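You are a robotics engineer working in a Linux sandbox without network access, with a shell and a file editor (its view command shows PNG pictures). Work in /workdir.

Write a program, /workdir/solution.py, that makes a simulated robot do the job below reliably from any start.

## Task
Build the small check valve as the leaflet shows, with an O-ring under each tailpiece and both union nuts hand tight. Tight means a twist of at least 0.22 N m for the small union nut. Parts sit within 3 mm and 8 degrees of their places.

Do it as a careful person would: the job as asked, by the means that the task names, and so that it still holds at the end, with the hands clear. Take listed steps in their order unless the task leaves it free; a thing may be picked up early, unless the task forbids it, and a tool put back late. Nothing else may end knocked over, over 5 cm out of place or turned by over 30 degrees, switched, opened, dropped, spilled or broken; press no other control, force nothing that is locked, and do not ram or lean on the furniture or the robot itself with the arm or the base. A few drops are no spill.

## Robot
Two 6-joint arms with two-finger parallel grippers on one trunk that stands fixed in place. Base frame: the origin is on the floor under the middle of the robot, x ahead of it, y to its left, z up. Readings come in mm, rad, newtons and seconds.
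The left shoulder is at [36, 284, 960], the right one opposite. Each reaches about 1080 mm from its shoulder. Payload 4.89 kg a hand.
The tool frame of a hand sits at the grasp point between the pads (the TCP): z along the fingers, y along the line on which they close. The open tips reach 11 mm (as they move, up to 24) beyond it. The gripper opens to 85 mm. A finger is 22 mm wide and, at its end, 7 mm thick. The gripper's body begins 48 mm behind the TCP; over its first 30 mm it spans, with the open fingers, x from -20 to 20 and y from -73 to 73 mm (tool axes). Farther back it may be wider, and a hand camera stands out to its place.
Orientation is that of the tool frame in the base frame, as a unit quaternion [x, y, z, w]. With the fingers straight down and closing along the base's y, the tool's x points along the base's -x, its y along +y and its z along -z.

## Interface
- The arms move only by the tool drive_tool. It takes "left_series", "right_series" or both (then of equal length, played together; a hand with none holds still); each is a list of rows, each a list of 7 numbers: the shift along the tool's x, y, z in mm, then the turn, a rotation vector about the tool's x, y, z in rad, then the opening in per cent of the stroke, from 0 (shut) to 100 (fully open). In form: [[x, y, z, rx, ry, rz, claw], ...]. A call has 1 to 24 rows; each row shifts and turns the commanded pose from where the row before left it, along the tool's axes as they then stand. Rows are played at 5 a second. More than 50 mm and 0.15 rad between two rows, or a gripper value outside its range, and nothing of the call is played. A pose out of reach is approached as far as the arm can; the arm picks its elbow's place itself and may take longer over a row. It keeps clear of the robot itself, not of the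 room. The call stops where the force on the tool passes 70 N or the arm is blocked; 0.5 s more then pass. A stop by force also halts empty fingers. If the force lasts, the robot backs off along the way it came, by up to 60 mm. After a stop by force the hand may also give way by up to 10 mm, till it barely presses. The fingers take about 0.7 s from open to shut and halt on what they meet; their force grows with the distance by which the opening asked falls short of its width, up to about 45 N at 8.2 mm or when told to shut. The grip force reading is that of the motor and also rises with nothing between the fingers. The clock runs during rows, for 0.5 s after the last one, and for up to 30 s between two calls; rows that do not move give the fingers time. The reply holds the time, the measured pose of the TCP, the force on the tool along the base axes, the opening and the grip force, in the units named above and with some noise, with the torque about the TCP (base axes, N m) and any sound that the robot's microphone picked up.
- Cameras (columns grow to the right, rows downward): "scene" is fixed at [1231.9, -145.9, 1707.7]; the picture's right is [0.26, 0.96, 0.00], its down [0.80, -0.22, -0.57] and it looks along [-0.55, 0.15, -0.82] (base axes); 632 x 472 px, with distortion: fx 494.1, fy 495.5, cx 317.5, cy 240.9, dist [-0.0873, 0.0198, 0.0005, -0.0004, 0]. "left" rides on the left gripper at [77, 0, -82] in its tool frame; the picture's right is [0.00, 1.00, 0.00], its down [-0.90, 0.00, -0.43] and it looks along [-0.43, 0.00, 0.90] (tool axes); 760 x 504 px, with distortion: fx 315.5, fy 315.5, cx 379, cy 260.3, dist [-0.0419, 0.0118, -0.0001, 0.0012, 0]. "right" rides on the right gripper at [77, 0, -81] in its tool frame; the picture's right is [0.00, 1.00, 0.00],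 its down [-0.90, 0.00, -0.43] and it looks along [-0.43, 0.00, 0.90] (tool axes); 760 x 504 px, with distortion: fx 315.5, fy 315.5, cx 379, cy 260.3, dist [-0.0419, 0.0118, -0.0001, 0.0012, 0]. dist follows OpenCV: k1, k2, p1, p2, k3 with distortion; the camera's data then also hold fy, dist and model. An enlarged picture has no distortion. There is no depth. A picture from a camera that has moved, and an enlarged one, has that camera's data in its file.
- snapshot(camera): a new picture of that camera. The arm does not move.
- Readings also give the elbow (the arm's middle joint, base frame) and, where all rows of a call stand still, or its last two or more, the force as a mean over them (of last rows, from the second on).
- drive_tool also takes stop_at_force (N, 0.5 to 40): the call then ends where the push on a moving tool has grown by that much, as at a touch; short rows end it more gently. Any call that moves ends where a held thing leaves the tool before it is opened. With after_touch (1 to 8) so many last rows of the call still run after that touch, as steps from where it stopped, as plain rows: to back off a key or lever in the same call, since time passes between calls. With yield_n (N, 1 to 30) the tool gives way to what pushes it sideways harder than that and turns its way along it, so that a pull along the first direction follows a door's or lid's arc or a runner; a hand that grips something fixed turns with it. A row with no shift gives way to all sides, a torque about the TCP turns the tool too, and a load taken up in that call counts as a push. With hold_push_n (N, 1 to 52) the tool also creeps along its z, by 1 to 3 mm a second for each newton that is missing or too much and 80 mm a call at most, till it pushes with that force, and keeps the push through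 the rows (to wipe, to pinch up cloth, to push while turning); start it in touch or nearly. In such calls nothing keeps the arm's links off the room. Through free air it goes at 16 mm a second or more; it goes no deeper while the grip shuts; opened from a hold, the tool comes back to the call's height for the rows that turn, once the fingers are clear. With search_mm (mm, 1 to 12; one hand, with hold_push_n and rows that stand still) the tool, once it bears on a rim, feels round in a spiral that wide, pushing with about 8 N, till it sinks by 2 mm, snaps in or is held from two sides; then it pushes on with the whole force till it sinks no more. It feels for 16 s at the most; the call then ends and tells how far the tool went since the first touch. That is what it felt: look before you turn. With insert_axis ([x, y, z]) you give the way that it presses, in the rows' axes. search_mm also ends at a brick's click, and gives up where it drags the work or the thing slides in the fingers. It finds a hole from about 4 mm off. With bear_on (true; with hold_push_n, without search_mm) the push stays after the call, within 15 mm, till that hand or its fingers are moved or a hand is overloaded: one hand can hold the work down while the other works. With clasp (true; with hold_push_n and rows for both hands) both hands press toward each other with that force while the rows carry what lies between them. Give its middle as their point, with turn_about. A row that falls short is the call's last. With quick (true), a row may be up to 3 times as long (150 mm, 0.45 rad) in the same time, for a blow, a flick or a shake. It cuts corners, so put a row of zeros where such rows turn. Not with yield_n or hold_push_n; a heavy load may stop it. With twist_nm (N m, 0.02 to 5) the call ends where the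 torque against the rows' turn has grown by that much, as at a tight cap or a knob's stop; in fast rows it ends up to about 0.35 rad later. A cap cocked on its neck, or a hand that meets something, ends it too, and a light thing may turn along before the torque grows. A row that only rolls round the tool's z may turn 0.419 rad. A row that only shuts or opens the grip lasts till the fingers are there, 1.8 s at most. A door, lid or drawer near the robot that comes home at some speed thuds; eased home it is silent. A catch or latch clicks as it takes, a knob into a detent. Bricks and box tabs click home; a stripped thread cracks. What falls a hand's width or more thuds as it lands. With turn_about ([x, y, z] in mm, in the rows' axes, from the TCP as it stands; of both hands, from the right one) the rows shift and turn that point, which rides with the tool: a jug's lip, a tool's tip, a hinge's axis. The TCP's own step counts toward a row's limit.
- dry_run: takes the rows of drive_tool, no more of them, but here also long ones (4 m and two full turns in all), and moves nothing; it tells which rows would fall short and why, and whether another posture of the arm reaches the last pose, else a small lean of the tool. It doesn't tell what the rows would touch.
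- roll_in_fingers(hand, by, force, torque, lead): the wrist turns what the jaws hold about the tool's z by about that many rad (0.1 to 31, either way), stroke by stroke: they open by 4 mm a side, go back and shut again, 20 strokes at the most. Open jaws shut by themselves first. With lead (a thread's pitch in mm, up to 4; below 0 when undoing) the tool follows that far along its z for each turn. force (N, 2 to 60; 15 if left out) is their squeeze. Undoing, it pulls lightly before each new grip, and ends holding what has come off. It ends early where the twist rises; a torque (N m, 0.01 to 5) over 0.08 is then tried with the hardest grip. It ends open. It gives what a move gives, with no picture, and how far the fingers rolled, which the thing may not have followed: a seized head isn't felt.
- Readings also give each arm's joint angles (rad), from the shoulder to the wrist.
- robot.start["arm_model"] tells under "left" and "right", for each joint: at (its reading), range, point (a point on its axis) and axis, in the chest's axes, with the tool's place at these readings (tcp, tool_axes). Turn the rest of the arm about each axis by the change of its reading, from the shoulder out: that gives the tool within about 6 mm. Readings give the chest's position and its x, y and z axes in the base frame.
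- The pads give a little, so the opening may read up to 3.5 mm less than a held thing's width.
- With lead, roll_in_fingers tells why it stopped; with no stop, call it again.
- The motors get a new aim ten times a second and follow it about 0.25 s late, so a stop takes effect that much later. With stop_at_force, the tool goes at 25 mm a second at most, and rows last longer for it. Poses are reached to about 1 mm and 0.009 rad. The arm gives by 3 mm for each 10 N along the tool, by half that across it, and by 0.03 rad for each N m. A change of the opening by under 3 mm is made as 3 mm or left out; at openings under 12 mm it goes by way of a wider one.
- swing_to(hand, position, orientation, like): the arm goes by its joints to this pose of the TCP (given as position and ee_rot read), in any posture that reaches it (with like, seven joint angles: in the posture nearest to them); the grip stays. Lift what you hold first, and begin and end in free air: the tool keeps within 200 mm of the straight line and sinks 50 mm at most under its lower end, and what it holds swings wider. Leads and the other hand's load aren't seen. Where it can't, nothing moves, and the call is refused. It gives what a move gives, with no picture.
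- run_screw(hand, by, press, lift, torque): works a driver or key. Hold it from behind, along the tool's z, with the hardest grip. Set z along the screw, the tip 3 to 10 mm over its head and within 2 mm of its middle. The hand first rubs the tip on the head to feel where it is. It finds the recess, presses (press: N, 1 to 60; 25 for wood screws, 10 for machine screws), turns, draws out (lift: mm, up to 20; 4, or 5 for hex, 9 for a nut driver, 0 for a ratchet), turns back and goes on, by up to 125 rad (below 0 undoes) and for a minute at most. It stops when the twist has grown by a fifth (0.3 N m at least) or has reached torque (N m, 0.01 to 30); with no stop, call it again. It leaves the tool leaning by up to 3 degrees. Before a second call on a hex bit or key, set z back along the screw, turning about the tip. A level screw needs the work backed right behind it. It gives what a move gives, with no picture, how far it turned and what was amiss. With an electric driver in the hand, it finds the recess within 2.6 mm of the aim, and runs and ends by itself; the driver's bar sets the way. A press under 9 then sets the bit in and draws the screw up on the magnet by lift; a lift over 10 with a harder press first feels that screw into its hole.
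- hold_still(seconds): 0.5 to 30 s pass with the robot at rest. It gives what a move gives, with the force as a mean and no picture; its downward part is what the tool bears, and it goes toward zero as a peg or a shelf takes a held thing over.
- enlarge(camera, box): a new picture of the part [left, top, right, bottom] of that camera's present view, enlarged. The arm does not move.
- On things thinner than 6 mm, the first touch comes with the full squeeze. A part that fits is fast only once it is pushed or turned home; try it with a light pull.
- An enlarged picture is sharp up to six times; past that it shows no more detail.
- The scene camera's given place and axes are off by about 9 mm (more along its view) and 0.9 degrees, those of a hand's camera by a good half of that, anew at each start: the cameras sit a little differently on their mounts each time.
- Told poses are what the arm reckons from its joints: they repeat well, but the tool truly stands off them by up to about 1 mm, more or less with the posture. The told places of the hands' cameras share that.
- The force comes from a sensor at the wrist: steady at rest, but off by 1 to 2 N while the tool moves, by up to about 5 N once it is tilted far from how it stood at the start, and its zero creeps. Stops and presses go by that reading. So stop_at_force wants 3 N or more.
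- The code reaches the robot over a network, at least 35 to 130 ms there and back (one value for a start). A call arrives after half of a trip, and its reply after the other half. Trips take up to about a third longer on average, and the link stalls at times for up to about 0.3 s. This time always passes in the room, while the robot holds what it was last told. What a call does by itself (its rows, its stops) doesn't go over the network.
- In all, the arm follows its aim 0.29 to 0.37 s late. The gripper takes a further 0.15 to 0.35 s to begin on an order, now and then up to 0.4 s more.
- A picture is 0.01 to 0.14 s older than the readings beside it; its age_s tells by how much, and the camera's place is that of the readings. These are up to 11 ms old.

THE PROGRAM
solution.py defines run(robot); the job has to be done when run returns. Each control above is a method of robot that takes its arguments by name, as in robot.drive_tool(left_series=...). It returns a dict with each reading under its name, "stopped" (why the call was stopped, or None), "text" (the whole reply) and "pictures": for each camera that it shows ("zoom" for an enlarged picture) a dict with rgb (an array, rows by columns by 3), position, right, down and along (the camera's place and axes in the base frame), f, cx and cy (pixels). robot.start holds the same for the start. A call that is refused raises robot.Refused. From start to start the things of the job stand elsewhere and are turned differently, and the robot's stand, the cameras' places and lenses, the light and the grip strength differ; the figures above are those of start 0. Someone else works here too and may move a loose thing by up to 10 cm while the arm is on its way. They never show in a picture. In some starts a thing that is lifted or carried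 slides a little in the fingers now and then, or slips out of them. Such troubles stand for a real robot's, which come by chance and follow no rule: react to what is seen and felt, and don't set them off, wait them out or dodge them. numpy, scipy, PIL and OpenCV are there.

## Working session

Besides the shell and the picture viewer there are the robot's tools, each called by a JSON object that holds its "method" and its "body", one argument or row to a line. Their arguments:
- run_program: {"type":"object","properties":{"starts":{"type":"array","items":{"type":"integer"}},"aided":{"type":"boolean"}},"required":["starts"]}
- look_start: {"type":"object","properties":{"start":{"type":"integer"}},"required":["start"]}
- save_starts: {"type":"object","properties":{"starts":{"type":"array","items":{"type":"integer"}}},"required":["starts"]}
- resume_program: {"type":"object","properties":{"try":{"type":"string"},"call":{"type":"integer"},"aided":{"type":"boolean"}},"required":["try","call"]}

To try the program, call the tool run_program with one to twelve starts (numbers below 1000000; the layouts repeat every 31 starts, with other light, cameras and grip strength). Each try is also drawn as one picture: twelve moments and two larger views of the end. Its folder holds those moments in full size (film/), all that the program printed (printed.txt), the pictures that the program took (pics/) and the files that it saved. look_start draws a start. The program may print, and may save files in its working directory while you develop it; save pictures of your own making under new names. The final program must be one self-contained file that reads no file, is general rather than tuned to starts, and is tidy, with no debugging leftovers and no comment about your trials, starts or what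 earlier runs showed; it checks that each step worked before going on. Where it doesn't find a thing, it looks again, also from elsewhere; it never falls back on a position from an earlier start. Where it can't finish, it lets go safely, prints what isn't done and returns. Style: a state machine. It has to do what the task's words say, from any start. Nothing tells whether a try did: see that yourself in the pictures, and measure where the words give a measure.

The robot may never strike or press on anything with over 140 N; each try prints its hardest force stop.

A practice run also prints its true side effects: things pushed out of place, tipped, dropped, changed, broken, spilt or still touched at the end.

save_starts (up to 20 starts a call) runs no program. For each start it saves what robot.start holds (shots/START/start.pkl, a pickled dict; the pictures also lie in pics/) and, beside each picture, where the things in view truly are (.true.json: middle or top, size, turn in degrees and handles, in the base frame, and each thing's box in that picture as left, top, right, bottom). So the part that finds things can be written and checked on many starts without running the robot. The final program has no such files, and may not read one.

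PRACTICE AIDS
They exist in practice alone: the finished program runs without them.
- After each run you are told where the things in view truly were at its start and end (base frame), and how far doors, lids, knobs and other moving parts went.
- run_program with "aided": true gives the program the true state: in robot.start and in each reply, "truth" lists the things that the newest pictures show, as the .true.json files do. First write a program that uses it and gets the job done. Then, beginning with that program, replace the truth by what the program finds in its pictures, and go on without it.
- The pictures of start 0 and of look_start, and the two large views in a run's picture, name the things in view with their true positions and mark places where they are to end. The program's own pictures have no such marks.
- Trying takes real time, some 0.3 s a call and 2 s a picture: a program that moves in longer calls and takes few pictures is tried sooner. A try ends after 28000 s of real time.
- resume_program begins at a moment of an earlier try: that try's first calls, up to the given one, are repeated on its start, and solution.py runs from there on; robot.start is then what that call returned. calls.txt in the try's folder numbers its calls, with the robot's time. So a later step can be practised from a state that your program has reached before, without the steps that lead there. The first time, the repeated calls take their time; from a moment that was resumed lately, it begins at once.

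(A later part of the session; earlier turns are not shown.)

```bash
cd /workdir; wc -l dev/p*.py; cat dev/mk.sh; cat dev/p1_*.py dev/p2_*.py
```

```text
   157 dev/p1_geom.py
   331 dev/p2_vision.py
   185 dev/p3_arm.py
   203 dev/p4_bench.py
   187 dev/p5_survey.py
   162 dev/p6_parts.py
   384 dev/p7_hands.py
   447 dev/p8_job.py
  2056 total
#!/bin/bash
# mk.sh [resume.pkl ...]: development build; mk.sh final: the final program
cd /workdir; cat dev/p[0-9]_*.py > solution.py
if [ "$1" != final ]; then cat dev/xlib.py >> solution.py; [ -n "$1" ] && echo "RESUME=['/workdir/'+p for p in '$*'.split()]" >> solution.py; fi
python3 -c "exec(open('solution.py').read())"; python3 -m pyflakes solution.py 2>/dev/null | head
import functools
import itertools
from dataclasses import dataclass, field, replace
from enum import Enum, auto

import cv2
import numpy as np
from numpy.lib.stride_tricks import sliding_window_view
from scipy.optimize import least_squares
from scipy.spatial import KDTree
from scipy.spatial.distance import cdist
from scipy.spatial.transform import Rotation

# ---------------------------------------------------------------- geometry (mm, rad)

X, Y, UP = np.eye(3)
DEG = np.pi / 180


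def vec(*values):
    return np.array(values, float)


def first(items):
    return items[0]


def norm(v):
    return np.linalg.norm(v, axis=-1)


def unit(v):
    v = np.asarray(v, float)
    return v / np.maximum(norm(v), 1e-12)[..., None]


def heading(angle):
    return vec(np.cos(angle), np.sin(angle), 0)


def rot(rotvec):
    return cv2.Rodrigues(np.asarray(rotvec, float))[0]


def rotvec(matrix):
    return Rotation.from_matrix(matrix).as_rotvec()


def angle_between(a, b):
    return np.arctan2(norm(np.cross(a, b)), np.dot(a, b))


def turn_onto(a, b):
    """The smallest rotation that takes direction a to direction b."""
    return rot(unit(np.cross(a, b)) * angle_between(a, b))


def axes_from(z, x=None):
    """Right-handed axes with the given z, and x as near as possible to the given x."""
    z = unit(z)
    if x is None:
        x = vec(1, 0, 0) if abs(z[0]) < 0.9 else vec(0, 1, 0)
    x = unit(x - z * np.dot(x, z))
    return np.column_stack([x, np.cross(z, x), z])


@dataclass
class Pose:
    """A frame: its origin p and its axes R. A round part's z runs from its foot to its head."""
    p: np.ndarray
    R: np.ndarray

    @property
    def z(self):
        return self.R[:, 2]

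    def __mul__(self, other):
        return Pose(self.at(other.p), self.R @ other.R)

    def at(self, local):
        return self.p + np.asarray(local, float) @ self.R.T

    def local(self, points):
        return (np.asarray(points, float) - self.p) @ self.R

    def inverse(self):
        return Pose(-self.p @ self.R, self.R.T)

    def shifted(self, by):
        return Pose(self.p + by, self.R)

    def turned(self, R, about):
        return Pose(about + R @ (self.p - about), R @ self.R)

    def toward(self, other, share):
        return Pose(self.p + share * (other.p - self.p), self.R @ rot(share * rotvec(self.R.T @ other.R)))


def wrapped(angle):
    return (angle + np.pi) % (2 * np.pi) - np.pi


def bearing(direction):
    return np.arctan2(direction[1], direction[0])


def on_axis(point, axis):
    return Pose(np.asarray(point, float), axes_from(axis))


class Chain:
    """Forward and inverse kinematics of one arm, from the robot's own arm model."""
    JOINTS = [0, 1, 3, 4, 5, 6]

    def __init__(self, model, chest):
        self.q0 = np.array(model["at"])[self.JOINTS]
        self.low, self.high = np.array(model["range"])[self.JOINTS].T
        self.points = chest.at(np.array(model["point"])[self.JOINTS])
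        self.axes = unit(np.array(model["axis"])[self.JOINTS] @ chest.R.T)
        self.tool = chest * Pose(np.array(model["tcp"]), Rotation.from_matrix(model["tool_axes"]).as_matrix().T)
        self.base = self.points[0]

    def forward(self, q):
        """The tool's pose, and a point on and the direction of each joint's axis."""
        R, t = np.eye(3), np.zeros(3)
        points, axes = np.empty((6, 3)), np.empty((6, 3))
        for i in range(6):
            points[i], axes[i] = R @ self.points[i] + t, R @ self.axes[i]
            R = R @ rot(self.axes[i] * (q[i] - self.q0[i]))
            t = points[i] - R @ self.points[i]
        return Pose(t, R) * self.tool, points, axes

    def solve(self, pose, q):
        """Joint angles for the pose in the posture of q, well inside the limits, or None."""
        q = np.array(q, float)
        for _ in range(40):
            tool, points, axes = self.forward(q)
            error = np.r_[(pose.p - tool.p) / 300, rotvec(pose.R @ tool.R.T)]
            if norm(error) < 1e-4:
                q[5] = wrapped(q[5])
                inside = np.all((q > self.low + 0.03) & (q < self.high - 0.03))
                return q if inside and q[2] > 0.2 and 0.4 < q[4] < np.pi - 0.4 else None
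            J = np.c_[np.cross(axes, tool.p - points) / 300, axes].T
            step = J.T @ np.linalg.solve(J @ J.T + 1e-4 * np.eye(6), error)
            q += step * min(1, 0.6 / abs(step).max())
            q[2], q[4] = max(q[2], 0.1), np.clip(q[4], 0.2, np.pi - 0.2)
        return None

    def seed(self, pose):
        """Elbow-up joint angles from which the search for this pose converges."""
        reach = pose.p - 240 * pose.z - self.base
        swing = bearing(reach) * self.axes[0, 2] - np.arcsin(134 / max(norm(reach[:2]), 140))
        return vec(swing, 0.3, 1.4, 1.7 + np.arccos(np.clip(-pose.z[2], -1, 1)), np.pi / 2, 0)

    def reach(self, pose):
        """Joint angles for the pose, or None."""
        return self.solve(pose, self.seed(pose)) if norm(pose.p - 240 * pose.z - self.base) < 930 else None


# ---------------------------------------------------------------- shapes of the parts and the hand

class Shape:
    """A turned part. Each outline lists (radius, height[, fillet]) anticlockwise, from the part's foot.

    A tint is a measure of colour that is higher in the part than in whatever lies beside it.
    Of a clear part only the silhouette counts as an edge.
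    """

    def __init__(self, colour, *outlines, tint=None, clear=False, sphere=False):
        self.colour, self.tint, self.clear, self.sphere, self._sketches = colour, tint, clear, sphere, {}
        self.outlines, polygons = outlines, [self._rounded(outline) for outline in outlines]
        sides = [np.roll(polygon, -1, 0) - polygon for polygon in polygons]
        normals = [unit(side[:, ::-1] * (1, -1)) for side in sides]
        self.corners, self.sides, self.after = (np.concatenate(each) for each in (polygons, sides, normals))
        self.before = np.concatenate([np.roll(normal, 1, 0) for normal in normals])
        self.radius, self.base, self.height = self.corners[:, 0].max(), self.corners[:, 1].min(), np.ptp(self.corners[:, 1])
        self.middle = (self.base + self.height / 2) * UP
        self.flip = Pose(2 * self.middle, np.diag([1.0, -1.0, -1.0]))
        self.size = np.hypot(2 * self.radius, self.height)
        solid = np.zeros((int(self.height * 10) + 20, int(self.radius * 10) + 10), np.uint8)
        for polygon in polygons:
            cv2.fillPoly(solid, [np.round((polygon + (0, 1 - self.base)) * 160).astype(np.int32)], 1, shift=4)
        self.solid = cv2.erode(solid, np.ones((5, 5))) > 0
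        levels = np.linspace(0.2, self.height - 0.2, int(self.height / 5) + 2)
        radii = [np.nonzero(solid[int(10 * z + 10)])[0].max(initial=0) / 10 for z in levels]
        self.hull = np.array([r * heading(turn) + (self.base + z) * UP for r, z in zip(radii, levels)
                              for turn in np.linspace(0, 2 * np.pi, int(self.radius * 1.3), endpoint=False)])

    @staticmethod
    def _rounded(outline):
        points = []
        for i, (r, z, *fillet) in enumerate(outline):
            corner = vec(r, z)
            back, on = (unit(vec(*outline[j % len(outline)][:2]) - corner) for j in (i - 1, i + 1))
            arc = np.linspace(0, np.pi / 2, 7)
            points += ([corner + 0.999 * fillet[0] * (back * (1 - np.sin(t)) + on * (1 - np.cos(t))) for t in arc]
                       if fillet else [corner])
        return np.array(points)

    def edges(self, eye, count=48):
        """Points, directions and outward normals of the creases and outlines that the eye sees (part's frame)."""
        turn = (np.arange(count) + 0.5) * 2 * np.pi / count
        outward = eye[0] * np.cos(turn) + eye[1] * np.sin(turn) - self.corners[:, :1]
        upward = eye[2] - self.corners[:, 1:]
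        a, b = (n[:, :1] * outward + n[:, 1:] * upward for n in (self.before, self.after))
        sharp = ((self.before * self.after).sum(1) < 0.75)[:, None]
        i, j = np.nonzero(((a * b < 0) | (sharp & (a > 0) & (b > 0))) & (self.corners[:, :1] > 0.1))
        places, turns, ways = [self.corners[i]], [turn[j]], [np.c_[-np.sin(turn[j]), np.cos(turn[j]), 0 * j]]
        outs = [self.before[i] + self.after[i]]
        for k in np.nonzero((norm(self.sides) > 3.2) & (abs(self.after[:, 0]) > 0.9))[0]:
            (r, z), side = self.corners[k], self.sides[k]
            cosine = (r - self.after[k, 1] / self.after[k, 0] * (eye[2] - z)) / max(norm(eye[:2]), 1e-6)
            if abs(cosine) < 1:
                n = int(norm(side) / 2)
                for g in bearing(eye) + np.arccos(cosine) * vec(1, -1):
                    places.append(self.corners[k] + (np.arange(n)[:, None] + 0.5) / n * side)
                    turns.append(np.full(n, g))
                    outs.append(np.tile(self.after[k], (n, 1)))
                    ways.append(np.tile(unit(side[0] * heading(g) + side[1] * UP), (n, 1)))
        places, turns, ways, outs = (np.concatenate(each) for each in (places, turns, ways, outs))
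        points, outs = (np.c_[v[:, 0] * np.cos(turns), v[:, 0] * np.sin(turns), v[:, 1]] for v in (places, outs))
        steps = np.arange(-self.size if self.clear else 0.6, self.size, 0.8)
        sight = points[:, None] + unit(eye - points)[:, None] * steps[:, None]
        row = np.clip(((sight[..., 2] - self.base) * 10 + 10.5).astype(int), 0, len(self.solid) - 1)
        column = np.minimum((np.hypot(sight[..., 0], sight[..., 1]) * 10 + 0.5).astype(int), self.solid.shape[1] - 1)
        seen = ~self.solid[row, column].any(1)
        return points[seen], ways[seen], outs[seen]

    def sketch(self, eye):
        """The edges as a far eye in about that direction sees them; quick."""
        eye = eye - self.middle
        slant = round(angle_between(eye, UP) / 0.1)
        if slant not in self._sketches:
            far = self.middle + 380 * vec(np.sin(0.1 * slant), 0, np.cos(0.1 * slant))
            edges = np.array(self.edges(far, 36))
            self._sketches[slant] = edges[:, np.linspace(0, edges.shape[1] - 1, min(80, edges.shape[1])).astype(int)]
        return self._sketches[slant] @ rot(UP * bearing(eye)).T


def band(inner, outer, low, high, fillet=None):
    extra = (fillet,) if fillet else ()
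    return [(r, z, *extra) for r, z in ((inner, low), (outer, low), (outer, high), (inner, high))]


def darkness(rgb):
    return rgb @ np.float32([-0.58, -0.58, -0.58])


def redness(rgb):
    return rgb @ np.float32([0.8, -0.6, -0.3])


def warmth(rgb):
    return rgb @ np.float32([0.7, 0, -0.7])


def purpleness(rgb):
    return np.minimum(rgb @ np.float32([200, -500, 300]) / (rgb[..., 1] + 25), 70)


CAMERA_AXES = axes_from(vec(-0.43, 0, 0.903), vec(0, 1, 0))
CAMERA_MOUNT = Pose(vec(76.6, 0, -82), CAMERA_AXES)
STROKE = 85.0


def fingertip(width):
    """How far the fingertips reach beyond the TCP at this opening."""
    return np.sqrt(57.1 ** 2 - (width / 2 - 5.5) ** 2) - 33.0


def hand_boxes(width):
    """Lowest and highest corners of boxes round the pads, their backs and links, the palm and the camera."""
    y, z = width / 2, fingertip(width)
    one = np.array([[(-11, y, z - 38), (11, y + 7.5, z)],
                    [(-8, y + 7, z - 40), (8, y + 13.5, z - 6)],
                    [(-19, y, z - 70), (19, y + 35, z - 38)]])
    other = one.copy()
    other[:, :, 1] = -one[:, ::-1, 1]
    return np.r_[one, other, [[(-20, -73, -100), (20, 73, -48)], [(-38, -38, -150), (38, 38, -94)],
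                              [(30, -20, -125), (99, 20, -80)], [(-55, -18, -120), (-30, 18, -83)]]]


# ---------------------------------------------------------------- pictures

WHITE_LEVEL = 170


def has_colour(image, colour):
    """Where a white-balanced image shows this colour."""
    r, g, b = np.moveaxis(image / WHITE_LEVEL, -1, 0)
    tests = {"purple": lambda: (b - g > 0.1 * g + 0.02) & (r > 0.93 * g),
             "orange": lambda: (r > 1.6 * g) & (g > 1.15 * b),
             "white": lambda: (g > 0.42) & (abs(r - b) < 0.28 * g),
             "grey": lambda: (g < 0.62) & (abs(r - b) < 0.13),
             "black": lambda: g < 0.5,
             "white or purple": lambda: tests["white"]() | tests["purple"]()}
    return tests[colour]()


class View:
    """A hand camera's picture, with the pose and the opening of that hand."""

    def __init__(self, picture, tool, mount, width, white):
        self.rgb, self.tool, self.width = picture["rgb"], tool, width
        self.camera = tool * mount
        self.focal = vec(picture["f"], picture.get("fy", picture["f"]))
        self.centre = vec(picture["cx"], picture["cy"])
        self.dist = np.array(picture.get("dist", np.zeros(5)), float)
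        self.image = cv2.GaussianBlur((self.rgb * (WHITE_LEVEL / white)).astype(np.float32), (0, 0), 0.9)
        self.extent = vec(*self.rgb.shape[1::-1])
        self._orientation = {}

    def project(self, points, camera=None):
        q = (camera or self.camera).local(points)
        x, y = q[..., 0] / q[..., 2], q[..., 1] / q[..., 2]
        k1, k2, p1, p2, k3 = self.dist
        r = x * x + y * y
        gain = 1 + r * (k1 + r * (k2 + r * k3))
        bent = [x * gain + 2 * p1 * x * y + p2 * (r + 2 * x * x), y * gain + p1 * (r + 2 * y * y) + 2 * p2 * x * y]
        return np.stack(bent, -1) * self.focal + self.centre

    def scale(self, point):
        """Pixels per mm at that point."""
        return self.focal[0] / self.camera.local(point)[2]

    def shows(self, points):
        """Which points lie in the picture and not behind a finger."""
        pixels = self.project(points)
        inside = np.all((pixels > 2) & (pixels < self.extent - 3), -1) & (self.camera.local(points)[..., 2] > 20)
        eye, ends = self.tool.local(self.camera.p), self.tool.local(points)
        for box in hand_boxes(self.width)[:7] + vec(-0.4, 0.4)[:, None]:
            shares = np.sort((box - eye) / (ends - eye + 1e-9)[..., None, :], -2)
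            enter, leave = shares[..., 0, :].max(-1), shares[..., 1, :].min(-1)
            inside &= (enter > leave) | (enter > 1)
        return inside

    def colours(self, pixels):
        flat = np.clip(pixels, -9e3, 9e3).reshape(-1, pixels.shape[-2], 2).astype(np.float32)
        found = cv2.remap(self.image, flat[..., 0], flat[..., 1], cv2.INTER_CUBIC, borderMode=cv2.BORDER_REPLICATE)
        return found.reshape(pixels.shape[:-1] + (3,))

    def outline(self, shape, pose, count=48):
        """The part's edges in this picture: points in the part's frame, their pixels and their normals."""
        edges = shape.edges(pose.local(self.camera.p), count)
        shown = self.shows(pose.at(edges[0]))
        points, ways, outs = (each[shown] for each in edges)
        pixels = self.project(pose.at(points))
        along, outward = (self.project(pose.at(points + 0.05 * each)) - pixels for each in (ways, outs))
        normals = unit(along)[:, ::-1] * (-1, 1)
        return points, pixels, normals * np.where((normals * outward).sum(1) < 0, -1, 1)[:, None]

    def nearest_edges(self, pixels, normals, reach, tint):
        """Offset and strength of the best edge along each normal."""
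        steps = np.arange(-np.ceil(reach) - 1, np.ceil(reach) + 1.01, 0.5)
        line = pixels[:, None] + steps[:, None] * normals[:, None]
        along = (normals[:, ::-1] * (-1, 1))[:, None]
        profile = sum(self.colours(line + k * along) for k in (-3, -1.5, 0, 1.5, 3)) / 5
        change = 2 * np.gradient(tint(profile) if tint else profile, axis=1)
        slope = np.maximum(-change, 0) if tint else norm(change)
        peak = (slope[:, 1:-1] >= slope[:, :-2]) & (slope[:, 1:-1] >= slope[:, 2:])
        merit = peak * np.sqrt(slope[:, 1:-1]) * np.exp(-(steps[1:-1] / reach) ** 2)
        best = 1 + merit.argmax(1)
        a, b, c = (slope[np.arange(len(pixels)), best + k] for k in (-1, 0, 1))
        return steps[best] + 0.25 * np.clip((a - c) / np.minimum(a - 2 * b + c, -1e-6), -1, 1), b * peak.any(1)

    def orientation(self, shrink, tint):
        """Edge directions in the shrunk picture, as long as the edge is clear; doubled angles without a tint."""
        if (shrink, tint) not in self._orientation:
            small = cv2.resize(self.image, None, fx=1 / shrink, fy=1 / shrink, interpolation=cv2.INTER_AREA)
            gx, gy = (cv2.Sobel(tint(small) if tint else small, -1, *order) / 8 for order in ((1, 0), (0, 1)))
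            if tint:
                ways = -np.dstack([gx, gy])
            else:
                ways = np.dstack([(gx * gx - gy * gy).sum(2), 2 * (gx * gy).sum(2)])
            ways /= norm(ways)[..., None] + (6 if tint else 12)
            self._orientation[shrink, tint] = cv2.GaussianBlur(ways, (0, 0), 0.7)
        return self._orientation[shrink, tint]

    def creases(self):
        """Doubled edge angles, weighted by how far each edge stands out from its surroundings."""
        gx, gy = (cv2.Sobel(self.image, -1, *order) / 8 for order in ((1, 0), (0, 1)))
        doubled = np.dstack([(gx * gx - gy * gy).sum(2), 2 * (gx * gy).sum(2)])
        strength = np.sqrt(norm(doubled))
        return (unit(doubled) * (strength / (cv2.GaussianBlur(strength, (0, 0), 3) + 1))[..., None]).astype(np.float32)


def slide(shape, view, pose, radius, grain=0.5):
    """Moves the pose across the line of sight to where the picture's edges agree best. Gives (merit, pose)."""
    middle = pose.at(shape.middle)
    points, pixels, normals = view.outline(shape, pose, 36)
    if len(points) < 20:
        return 0.0, pose
    shrink = max(1, round(view.scale(middle) * grain))
    reach = int(radius * view.scale(middle) / shrink) + 1
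    field_ = view.orientation(shrink, shape.tint)
    cells = np.round((pixels + 0.5) / shrink - 0.5).astype(int)
    low, high = cells.min(0), cells.max(0)
    stencil = np.zeros((*(high - low + 1)[::-1], 2), np.float32)
    doubled = np.c_[normals[:, 0] ** 2 - normals[:, 1] ** 2, 2 * normals[:, 0] * normals[:, 1]]
    np.add.at(stencil, tuple((cells - low).T[::-1]), (normals if shape.tint else doubled) / len(points))
    window = cv2.warpAffine(field_, np.float32([[1, 0, reach - low[0]], [0, 1, reach - low[1]]]),
                            tuple(int(n) for n in high - low + 1 + 2 * reach), flags=cv2.INTER_NEAREST)
    _, merit, _, spot = cv2.minMaxLoc(cv2.matchTemplate(window, stencil, cv2.TM_CCORR))
    return merit, pose.shifted(view.camera.R[:, :2] @ (vec(*spot) - reach) * shrink / view.scale(middle))


def nudged(pose, shape, x):
    """The pose shifted by x[:3] and tipped about the part's middle, so far that 20 mm away it moves by x[3:]."""
    tip = np.eye(3) if shape.sphere else rot(pose.R[:, :2] @ x[3:] / 20)
    return pose.turned(tip, pose.at(shape.middle)).shifted(x[:3])


def fit(shape, views, pose, reaches=(2, 1.2, 0.7, 0.4, 0.3), firmness=(0.03, 0.03)):
    """Draws the part's edges onto those of the pictures. Gives (share of edges found, pose)."""
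    share = 0.0
    for reach in reaches:
        slopes, misses, weights = [], [], []
        for view in views:
            points, pixels, normals = view.outline(shape, pose)
            if len(points) < 10:
                continue
            scale = view.scale(pose.at(shape.middle))
            offsets, strengths = view.nearest_edges(pixels, normals, max(2, reach * scale), shape.tint)
            moved = [view.project(nudged(pose, shape, 0.01 * x).at(points)) for x in np.eye(5)]
            slopes.append(((np.array(moved) - pixels) * normals).sum(2).T * 100 / scale)
            misses.append(offsets / scale)
            weights.append(np.clip((strengths - 1) / 4, 0, 1))
        if not slopes:
            return 0.0, pose
        slopes, misses, weights = (np.concatenate(each) for each in (slopes, misses, weights))
        x, spread = np.zeros(5), reach
        for _ in range(8):
            trust = weights / (1 + ((misses - slopes @ x) / spread) ** 2)
            stiffness = slopes.T @ (trust[:, None] * slopes) + np.diag(np.repeat(firmness, (3, 2)))
            x, spread = np.linalg.solve(stiffness, slopes.T @ (trust * misses)), max(0.25 * reach, 0.6 * spread)
        pose = nudged(pose, shape, x)
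        share = np.mean(np.minimum(2 * weights, 1) * (abs(misses - slopes @ x) < 0.25))
    return share, pose


def locate(shape, view, pose, radius, depths=(0,), **options):
    """Looks for the part within radius of the pose, also that much nearer or farther, and fits it."""
    sight = unit(pose.at(shape.middle) - view.camera.p)
    starts = sorted((slide(shape, view, pose.shifted(depth * sight), radius) for depth in depths), key=first)
    return max((fit(shape, [view], start, **options) for _, start in starts[-2:]), key=first)


def triangulate(eyes, points, slack=0.02):
    """The point nearest to all sight lines; along each line its own guess counts a little."""
    holds = [np.eye(3) - (1 - slack) * np.outer(*[unit(point - eye)] * 2) for eye, point in zip(eyes, points)]
    return np.linalg.solve(sum(holds), sum(hold @ point for hold, point in zip(holds, points)))


def measure(shape, views, guess, radius):
    """The part's pose from pictures of different sides, within radius of a guess: (share of edges found, pose)."""
    found = [locate(shape, view, guess, radius, reaches=(3, 2))[1] for view in views]
    middle = triangulate([view.camera.p for view in views], [pose.at(shape.middle) for pose in found])
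    return fit(shape, views, guess.shifted(middle - guess.at(shape.middle)), reaches=(4, 3, 2, 1.2, 0.7, 0.4, 0.3))


def find_circles(views, circles, frame, span):
    """Shifts the frame in its plane, by up to span, onto these (radius, height) circles. Gives (merit, frame).

    Clear plastic is full of mirrored edges; only its true creases are whole circles in every picture.
    """
    turn = np.arange(72) * np.pi / 36
    ring = np.c_[np.cos(turn), np.sin(turn), 0 * turn]
    points = np.concatenate([r * ring + z * UP for r, z in circles])
    ways = np.tile(np.cross(UP, ring), (len(circles), 1))
    fields, step = [view.creases() for view in views], 0.2
    for _ in range(3):
        offsets = np.array(list(itertools.product(np.arange(-span, span + step / 2, step), repeat=2)))
        merit = np.zeros(len(offsets))
        for view, creases in zip(views, fields):
            shown = view.shows(frame.at(points))
            if shown.sum() < 20:
                continue
            pixels = view.project(frame.at(points[shown]))
            slopes = np.array([view.project(frame.at(points[shown] + each)) - pixels for each in (X, Y)], np.float32)
            along = unit(view.project(frame.at((points + 0.05 * ways)[shown])) - pixels)
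            doubled = np.c_[along[:, 1] ** 2 - along[:, 0] ** 2, -2 * along[:, 0] * along[:, 1]].astype(np.float32)
            for part in np.array_split(np.arange(len(offsets)), len(offsets) // 5000 + 1):
                spots = (pixels + np.tensordot(offsets[part], slopes, 1)).astype(np.float32)
                found = cv2.remap(creases, spots[..., 0], spots[..., 1], cv2.INTER_LINEAR)
                merit[part] += np.tensordot(found, doubled, 2) / len(pixels) / len(views)
        frame = frame.shifted(frame.R[:, :2] @ offsets[merit.argmax()])
        span, step = 2 * step, step / 2
    return merit.max(), frame
```

```bash
cd /workdir; cat dev/p3_*.py dev/p4_*.py
```

```text
# ---------------------------------------------------------------- one arm

class Setback(Exception):
    """A step did not work out; the job goes on with a fresh look."""


class NoView(Setback):
    """The camera has no place from which to see something."""


class Arm:
    """Motion, grip and camera of one hand. Both arms share one dict of readings."""
    REACH = 845             # from its base, with the tool pointing down

    def __init__(self, robot, side, readings, model):
        self.robot, self.side, self.readings = robot, side, readings
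        self.chain = Chain(model, Pose(vec(*readings["chest position"]), np.array(readings["chest axes"]).T))
        self.outward = np.sign(self.chain.base[1])
        self.home = vec(0.45 * self.outward * self.chain.axes[0, 2], -0.05, 1.4, 1.6, np.pi / 2, 0)
        self.mount = CAMERA_MOUNT
        self.lens = readings["pictures"][side]
        self.white = np.percentile(self.lens["rgb"].reshape(-1, 3), 85, axis=0)
        self.opening = min(self.width, STROKE)
        self.aim = self.pose
        self.held = None
        self.heard = ""

    def _read(self, name):
        return np.array(self.readings[f"{self.side}_{name}"], float)

    @property
    def pose(self):
        return Pose(self._read("position"), Rotation.from_quat(self._read("ee_rot")).as_matrix())

    @property
    def q(self):
        return self._read("joint angles")[Chain.JOINTS]

    @property
    def parked(self):
        return abs(self.q - self.home).max() < 0.1

    @property
    def yaw(self):
        return bearing(-self.pose.R[:, 0])

    @property
    def width(self):
        return float(self._read("width"))

    @property
    def spread(self):
        return max(self.opening, self.width)

    @property
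    def force(self):
        return self._read("force")

    @property
    def moment(self):
        return self._read("moment")

    def play(self, steps, **options):
        """Plays (shift, turn) steps in the tool's axes. Gives why the robot stopped, or None."""
        rows = [[*map(float, step), float(np.clip(100 * self.opening / STROKE, 0, 100))] for step in steps]
        for begin in range(0, len(rows), 24):
            reply = self.robot.drive_tool(**{f"{self.side}_series": rows[begin:begin + 24]}, **options)
            self.readings.update(reply)
            self.heard += reply.get("heard") or ""
            if reply["stopped"]:
                self.aim = self.pose
                return reply["stopped"]
        return None

    def follow(self, poses, speed=150.0, spin=0.6, **options):
        """Goes through the poses at the given mm/s and rad/s."""
        steps, last = [], self.aim
        for pose in poses:
            count = int(max(norm(pose.p - last.p) / speed, norm(rotvec(last.R.T @ pose.R)) / spin) * 5) + 1
            for a, b in itertools.pairwise(last.toward(pose, k / count) for k in range(count + 1)):
                steps.append(np.r_[a.local(b.p), rotvec(a.R.T @ b.R)])
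            last = pose
        self.aim = last
        stopped = self.play(steps, **options)
        self.aim = self.aim.toward(self.pose, 1.0 if norm(self.aim.p - self.pose.p) > 1.5 else 0.25)
        return stopped

    def move(self, *poses, speed=150.0, exact=False):
        """A move through free air; an exact one is corrected till the reading agrees."""
        stopped = self.follow(poses, speed)
        if stopped and "left the tool" in stopped and not self.held:
            stopped = self.follow(poses[-1:], speed)
        for _ in range(4):
            if stopped or norm(self.pose.p - poses[-1].p) < (0.7 if exact else 4):
                break
            stopped = "it bears on something" if norm(self.force) > 18 else self.follow(poses[-1:], speed)
        if stopped or norm(self.pose.p - poses[-1].p) > 8:
            raise Setback(f"the {self.side} arm was stopped: {stopped}")

    def feel(self, pose, speed, force):
        """Goes toward the pose till it touches something. Tells whether it did."""
        stopped = self.follow([pose], speed, stop_at_force=force)
        self.aim = self.pose
        return bool(stopped)

    def push(self, force, rows):
        self.play(np.zeros((rows, 6)), hold_push_n=force)

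    def ease(self, force):
        """Ends a push of this force; the arm's aim then still lies deeper than its tool."""
        self.play([(0, 0, -0.2 * force, 0, 0, 0)] * 2)
        self.aim = self.pose

    def roll(self, angle, step=0.4, lead=0.0, pause=0, **options):
        """Turns the tool about its own axis, going on by lead for each full turn. Gives why it stopped, or None."""
        count, advance = int(abs(angle) / step) + 1, lead * angle / (2 * np.pi)
        self.aim = self.aim * Pose(UP * advance, rot(UP * angle))
        return self.play([(0, 0, advance / count, 0, 0, angle / count)] * count + [np.zeros(6)] * pause, **options)

    def wrist_room(self, way, limit=2.8):
        """The roll, that way round (1 or -1), that takes the wrist to its limit."""
        tool, _, axes = self.chain.forward(self.q)
        return way * limit - np.sign(axes[5] @ tool.z) * self.q[5]

    def swing(self, route):
        """Goes through these sets of joint angles."""
        self.move(*(self.chain.forward(q)[0] for q in joint_steps(route, 0.1)[1:]), speed=100 if self.held else 240)

    def rest(self, rows=2):
        self.play(np.zeros((rows, 6)))

    def grip(self, opening):
        self.opening = float(np.clip(opening, 0, STROKE))
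        self.rest(1)

    def look(self, point=None, radius=None):
        """A picture of all that the camera sees, or an enlarged one of the surroundings of a point."""
        if point is None:
            picture = self.robot.snapshot(camera=self.side)["pictures"][self.side]
        else:
            whole = View(self.lens, self.pose, self.mount, self.width, self.white)
            half = vec(whole.extent[0] / whole.extent[1], 1) * np.clip(1.1 * radius * whole.scale(point), 42, 245)
            low = np.clip(whole.project(point) - half, 0, whole.extent - 2 * half)
            picture = self.robot.enlarge(camera=self.side, box=[*map(float, low), *map(float, low + 2 * half)])
            picture = picture["pictures"]["zoom"]
        axes = Rotation.from_matrix(np.column_stack([picture[k] for k in ("right", "down", "along")])).as_matrix()
        return View(picture, Pose(self.pose.p, axes @ CAMERA_AXES.T), self.mount, self.width, self.white)

    def aiming(self, point, azimuth, slant, distance, bias=0.0):
        """The tool's pose for a look at the point, slanting down toward azimuth; bias moves it up in the picture."""
        sight, axis = (heading(azimuth) * np.sin(angle) - UP * np.cos(angle) for angle in (slant, slant + bias))
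        return Pose(point - distance * sight, axes_from(axis, heading(azimuth + np.pi / 2))) * self.mount.inverse()

    def placing(self, foot, yaw, pitch=0.0):
        """The tool's pose that brings the held part's foot there, upright or pitched about the fingers' line."""
        part = self.held.pose
        return Pose(foot, rot(UP * yaw) @ rot(Y * pitch)) * Pose(part.p, axes_from(part.z, np.cross(Y, part.z))).inverse()

    def facing(self, point):
        return bearing(point - self.chain.base)

    def distance(self, point):
        return norm((point - self.chain.base)[:2])

    def reaches(self, point):
        """Whether the arm can work straight down on this point."""
        return self.distance(point) < self.REACH

    def spheres(self, q):
        """The tool's pose, and spheres (x, y, z, radius) round the arm from the elbow to the flange."""
        tool, points, _ = self.chain.forward(q)
        centres = np.r_[np.linspace(points[2], points[3], 7), [points[4], tool.at((0, 0, -242)), points[5]]]
        return tool, np.c_[centres, [66, 50, 50, 50, 50, 50, 62, 62, 62, 48]]


def joint_steps(route, step):
    legs = [np.linspace(a, b, int(abs(b - a).max() / step) + 2)[1:] for a, b in itertools.pairwise(route)]
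    return np.concatenate([route[:1], *legs])


def tool_down(point, yaw):
    """The tool pointing down; at yaw 0 the camera is on the robot's side and the fingers close along y."""
    return Pose(np.asarray(point, float), axes_from(-UP, -heading(yaw)))


# ---------------------------------------------------------------- the bench, and ways through the air above it

BOARD_HALF, MAT_HALF = vec(280, 95), vec(60, 75)
BOARD_THICKNESS, MAT_THICKNESS, STAND_HEIGHT = 10.0, 1.4, 9.0
RING_STANDS, SEAL_STAND = vec((-235, -40, 0), (-235, 45, 0)), vec(95, -50, 0)
SAMPLE = on_axis((-150, 234, 21), heading(-24 * DEG))       # the ready-built valve that lies by the leaflet
HAND_SPHERES = np.array([(0, -40, -10, 30), (0, 40, -10, 30), (0, -40, -65, 42), (0, 40, -65, 42),
                         (78, 0, -97, 34), (0, 0, -110, 58)], float)
BOX_CORNERS = np.array(list(itertools.product((0, 1), repeat=3)))


def hand_corners(width):
    return hand_boxes(width)[:, BOX_CORNERS, (0, 1, 2)].reshape(-1, 3)


def box_gap(boxes, points):
    """Each point's distance from the nearest box; negative inside."""
    beyond = np.maximum(boxes[:, 0] - points[:, None], points[:, None] - boxes[:, 1])
    return (norm(np.maximum(beyond, 0)) + np.minimum(beyond.max(-1), 0)).min(1)


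def hand_gap(tool, width, spheres):
    """How far the hand stays from these spheres, up to 40 mm."""
    local = tool.local(spheres[:, :3])
    near = (abs(local - (22, 0, -62)) - spheres[:, 3:] < (117, 118, 128)).all(1)
    return (box_gap(hand_boxes(width), local[near]) - spheres[near, 3]).min(initial=40)


def sphere_gap(these, those):
    return (cdist(these[:, :3], those[:, :3]) - these[:, 3:] - those[:, 3]).min(initial=40)


def dots(points):
    return np.c_[points, np.zeros(len(points))]


class Bench:
    """What is known of the work place: the board, the parts on and beside it, and the rest of the clutter."""
    LEAFLET_SIDE = np.array([[(-430, 310, -50), (900, 900, 100)], [(-430, 380, -50), (70, 900, 190)],
                             [(-430, 445, -50), (70, 900, 280)], [(330, 310, -50), (900, 900, 280)]], float)
    STAND = np.array([22 * heading(turn) + STAND_HEIGHT * UP for turn in np.arange(16) * np.pi / 8])
    CROSS = np.array([(x, y, STAND_HEIGHT + 3 * (abs(y) > 20)) for x in range(-8, 9, 2) for y in range(-24, 25, 2)
                      if min(abs(x), abs(y)) <= 4])
    SAMPLE_HULL = SAMPLE.at([(31 if abs(z) < 78 else 21) * heading(turn) + z * UP
                             for z in range(-95, 96, 10) for turn in np.arange(16) * np.pi / 8])

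    def __init__(self, board, arms):
        self.board, self.arms = board, arms
        self.things = []
        unknown = np.mgrid[-330:400:25, -150:300:25, 115:116].reshape(3, -1).T
        self.clutter = self.board.at(unknown[norm((unknown - RING_STANDS.mean(0))[:, :2]) > 110])

    def floor(self, points, margin=0.0):
        """Height of the mat, the board or the table under the points."""
        across = abs(self.board.local(points)[..., :2]) - margin
        on_mat, on_board = (across < MAT_HALF).all(-1), (across < BOARD_HALF).all(-1)
        return self.board.p[2] + MAT_THICKNESS * on_mat - BOARD_THICKNESS * ~on_board

    def headroom(self, points):
        return (points[:, 2] - self.floor(points, 2)).min()

    def hand_headroom(self, tool, width):
        return self.headroom(tool.at(hand_corners(width)))

    def points(self, without=()):
        stands = self.board.at(np.vstack([RING_STANDS, SEAL_STAND])[:, None] + self.STAND).reshape(-1, 3)
        fixed = [self.clutter, self.board.at(self.SAMPLE_HULL)] + [stands] * (not any(thing.kind.flat for thing in without))
        return np.concatenate(fixed + [thing.points for thing in self.things if thing not in without])

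    def ledges(self):
        """Points of the raised faces on which an O-ring can lie: its cross-shaped stand and the valve's mouth."""
        face = [r * heading(turn) for r in (11, 15, 19) for turn in np.arange(32) * np.pi / 16]
        mouths = [thing.mouth.at(face) for thing in self.things if isinstance(thing, Valve)]
        return np.concatenate([*self.board.at(RING_STANDS[:, None] + self.CROSS), *mouths])

    def add(self, thing):
        """Takes note of a part's new place; what the survey saw there was that part."""
        self.things = [thing] + [each for each in self.things if each is not thing]
        gaps = cdist(self.clutter, np.vstack([thing.points, thing.middle])).min(1)
        neighbours = KDTree(self.clutter[gaps > 13]).query_ball_point(self.clutter, 15, return_length=True)
        self.clutter = self.clutter[gaps > np.where(neighbours > 6, 13, 30)]

    def other(self, arm):
        return next(each for each in self.arms if each is not arm)

    def obstacles(self, arm, without=()):
        """All that this arm has to keep clear of, as spheres."""
        other = self.other(arm)
        tool, links = other.spheres(other.q)
        load = tool.at(other.held.points) if other.held else np.zeros((0, 3))
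        hand = np.c_[tool.at(HAND_SPHERES[:, :3]), HAND_SPHERES[:, 3]]
        return np.concatenate([dots(self.points(without)), links, hand, dots(load)])

    def arm_gap(self, arm, q, obstacles):
        """How far the arm's links stay from everything, and its hand from the leaflet's side of the table."""
        tool, links = arm.spheres(q)
        whole = np.r_[links, np.c_[tool.at(HAND_SPHERES[:, :3]), HAND_SPHERES[:, 3]]]
        return min(sphere_gap(links, obstacles), self.headroom(links[:, :3] - links[:, 3:] * UP),
                   (box_gap(self.LEAFLET_SIDE, self.board.local(whole[:, :3])) - whole[:, 3]).min())

    def room(self, arm, q, obstacles):
        """How far the arm, its hand and its load stay from everything at these joint angles, up to 40 mm."""
        tool = arm.chain.forward(q)[0]
        gaps = [hand_gap(tool, arm.spread, obstacles), self.hand_headroom(tool, arm.spread), self.arm_gap(arm, q, obstacles)]
        if arm.held:
            load = tool.at(arm.held.points[::3])
            near = norm(obstacles[:, :3] - load.mean(0)) - obstacles[:, 3] < 130
            gaps += [self.headroom(load), sphere_gap(dots(load), obstacles[near])]
        return min(gaps)

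    def access(self, arm, tool, width, back, obstacles):
        """How much room the hand has at this pose and on its way there from that far back; none if out of reach."""
        q = arm.chain.reach(tool)
        ends = tool.shifted(-back * tool.z), tool.shifted(40 * UP)
        if q is None or abs(q[5]) > 2.8 or any(arm.chain.solve(end, q) is None for end in ends):
            return 0.0
        on_the_way = (hand_gap(tool.shifted(-share * back * tool.z), width, obstacles) for share in (0, 0.5, 1))
        return min(self.arm_gap(arm, q, obstacles) - 1, *on_the_way)

    def clearing_lift(self, arm, q):
        """The turn of the shoulder that lifts hand and load above the tallest part, wherever that may stand."""
        tool = arm.chain.forward(q)[0]
        lowest = tool.p[2] - max(fingertip(arm.spread), arm.held.sag if arm.held else 0)
        tallest = max((thing.points[:, 2].max() for thing in self.things), default=0)
        return max(0, tallest + 10 - lowest) / norm((tool.p - arm.chain.base)[:2])

    def travel(self, arm, pose, q=None):
        """Swings the arm to the pose, lifting it from the shoulder as far as the way needs."""
        start, goal = arm.q, arm.chain.reach(pose) if q is None else q
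        if goal is None:
            raise Setback(f"the {arm.side} arm cannot reach {pose.p.round()}")
        obstacles = self.obstacles(arm)
        wanted = min(20, self.room(arm, start, obstacles) - 2, self.room(arm, goal, obstacles) - 2)
        far = norm((pose.p - arm.pose.p)[:2]) > 90
        best, least_lifts = (-np.inf, None), far * vec(*(self.clearing_lift(arm, end) for end in (start, goal)))
        for lifts in least_lifts + sorted(itertools.product((0, 0.05, 0.1, 0.2, 0.35), repeat=2), key=sum):
            route = [start] + [end - (0, lift, 0, 0, 0, 0) for end, lift in zip((start, goal), lifts) if lift] + [goal]
            least = wanted
            for step in joint_steps(route, 0.04):
                least = min(least, self.room(arm, step, obstacles))
                if least <= best[0]:
                    break
            best = max(best, (least, route), key=first)
            if best[0] >= wanted:
                break
        if best[0] < min(wanted, 3):
            raise Setback(f"the {arm.side} arm has no free way to {pose.p.round()}")
        arm.swing(best[1])

    def viewpoint(self, arm, point, azimuths, slant, distance, bias=0.0, target=None):
        """Moves the camera to a free place that sees the point, as near as may be to the first wish.

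        Gives the azimuth taken.
        """
        obstacles, hiding = self.obstacles(arm), self.points([target] if target else ()) - point
        choices = itertools.product(enumerate(azimuths), (0, -12, 12, 25, 37), (1, 1.3))
        for (_, azimuth), more, farther in sorted(choices, key=lambda c: c[0][0] + abs(c[1]) / 2 + 20 * c[2]):
            pose = arm.aiming(point, azimuth, slant + more * DEG, distance * farther, bias)
            along = hiding @ unit((pose * arm.mount).p - point)
            if target and np.any((along > 25) & (norm(hiding) ** 2 - along ** 2 < 15 ** 2)):
                continue
            q = arm.chain.reach(pose)
            if q is not None and self.room(arm, q, obstacles) > 14:
                self.travel(arm, pose, q)
                arm.rest(1)
                return azimuth
        raise NoView(f"the {arm.side} camera has no place from which to see {point.round()}")

    def park(self, arm):
        """Takes the arm up and out to its own side."""
        if not arm.parked:
            self.travel(arm, arm.chain.forward(arm.home)[0], arm.home)

    def make_way_for(self, arm):
        self.park(self.other(arm))


def round_about(azimuth, step=20 * DEG, count=9):
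    """Azimuths in the order of their distance from the given one."""
    return [azimuth + step * k for k in sorted(range(1 - count, count + 1), key=abs)]


def find_board(views):
    """The plywood board's top face, known by its colour round the dark mat. Gives (merit, pose)."""
    grid = np.dstack(np.meshgrid(np.arange(200, 1300, 4.0), np.arange(-500, 500, 4.0)))
    around = np.dstack(np.meshgrid(np.arange(-80, 81), np.arange(-45, 46))) * 4.0
    found = []
    for height in range(730, 820, 10):
        points = np.dstack([grid, np.full(grid.shape[:2], height)])
        wood = np.zeros(grid.shape[:2], np.float32)
        for view in views:
            red, green, blue = np.moveaxis(view.colours(view.project(points)), -1, 0)
            warm = np.clip(((np.minimum(red, 1.3 * green) - blue) / (red + blue + 20) - 0.15) * 12, -1, 1)
            wood += warm * view.shows(points) / len(views)
        for yaw in np.arange(-20, 21, 2) * DEG:
            local = abs(around @ rot(UP * yaw)[:2, :2])
            board, mat, border = ((local < half).all(-1) for half in (BOARD_HALF, MAT_HALF, BOARD_HALF + 30))
            stencil = ((2.0 * (board & ~mat) - border) / border.sum()).astype(np.float32)
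            _, merit, _, (column, row) = cv2.minMaxLoc(cv2.matchTemplate(wood, stencil, cv2.TM_CCORR))
            found.append((merit, Pose(points[row + 45, column + 80], rot(UP * yaw))))
    return max(found, key=first)
```

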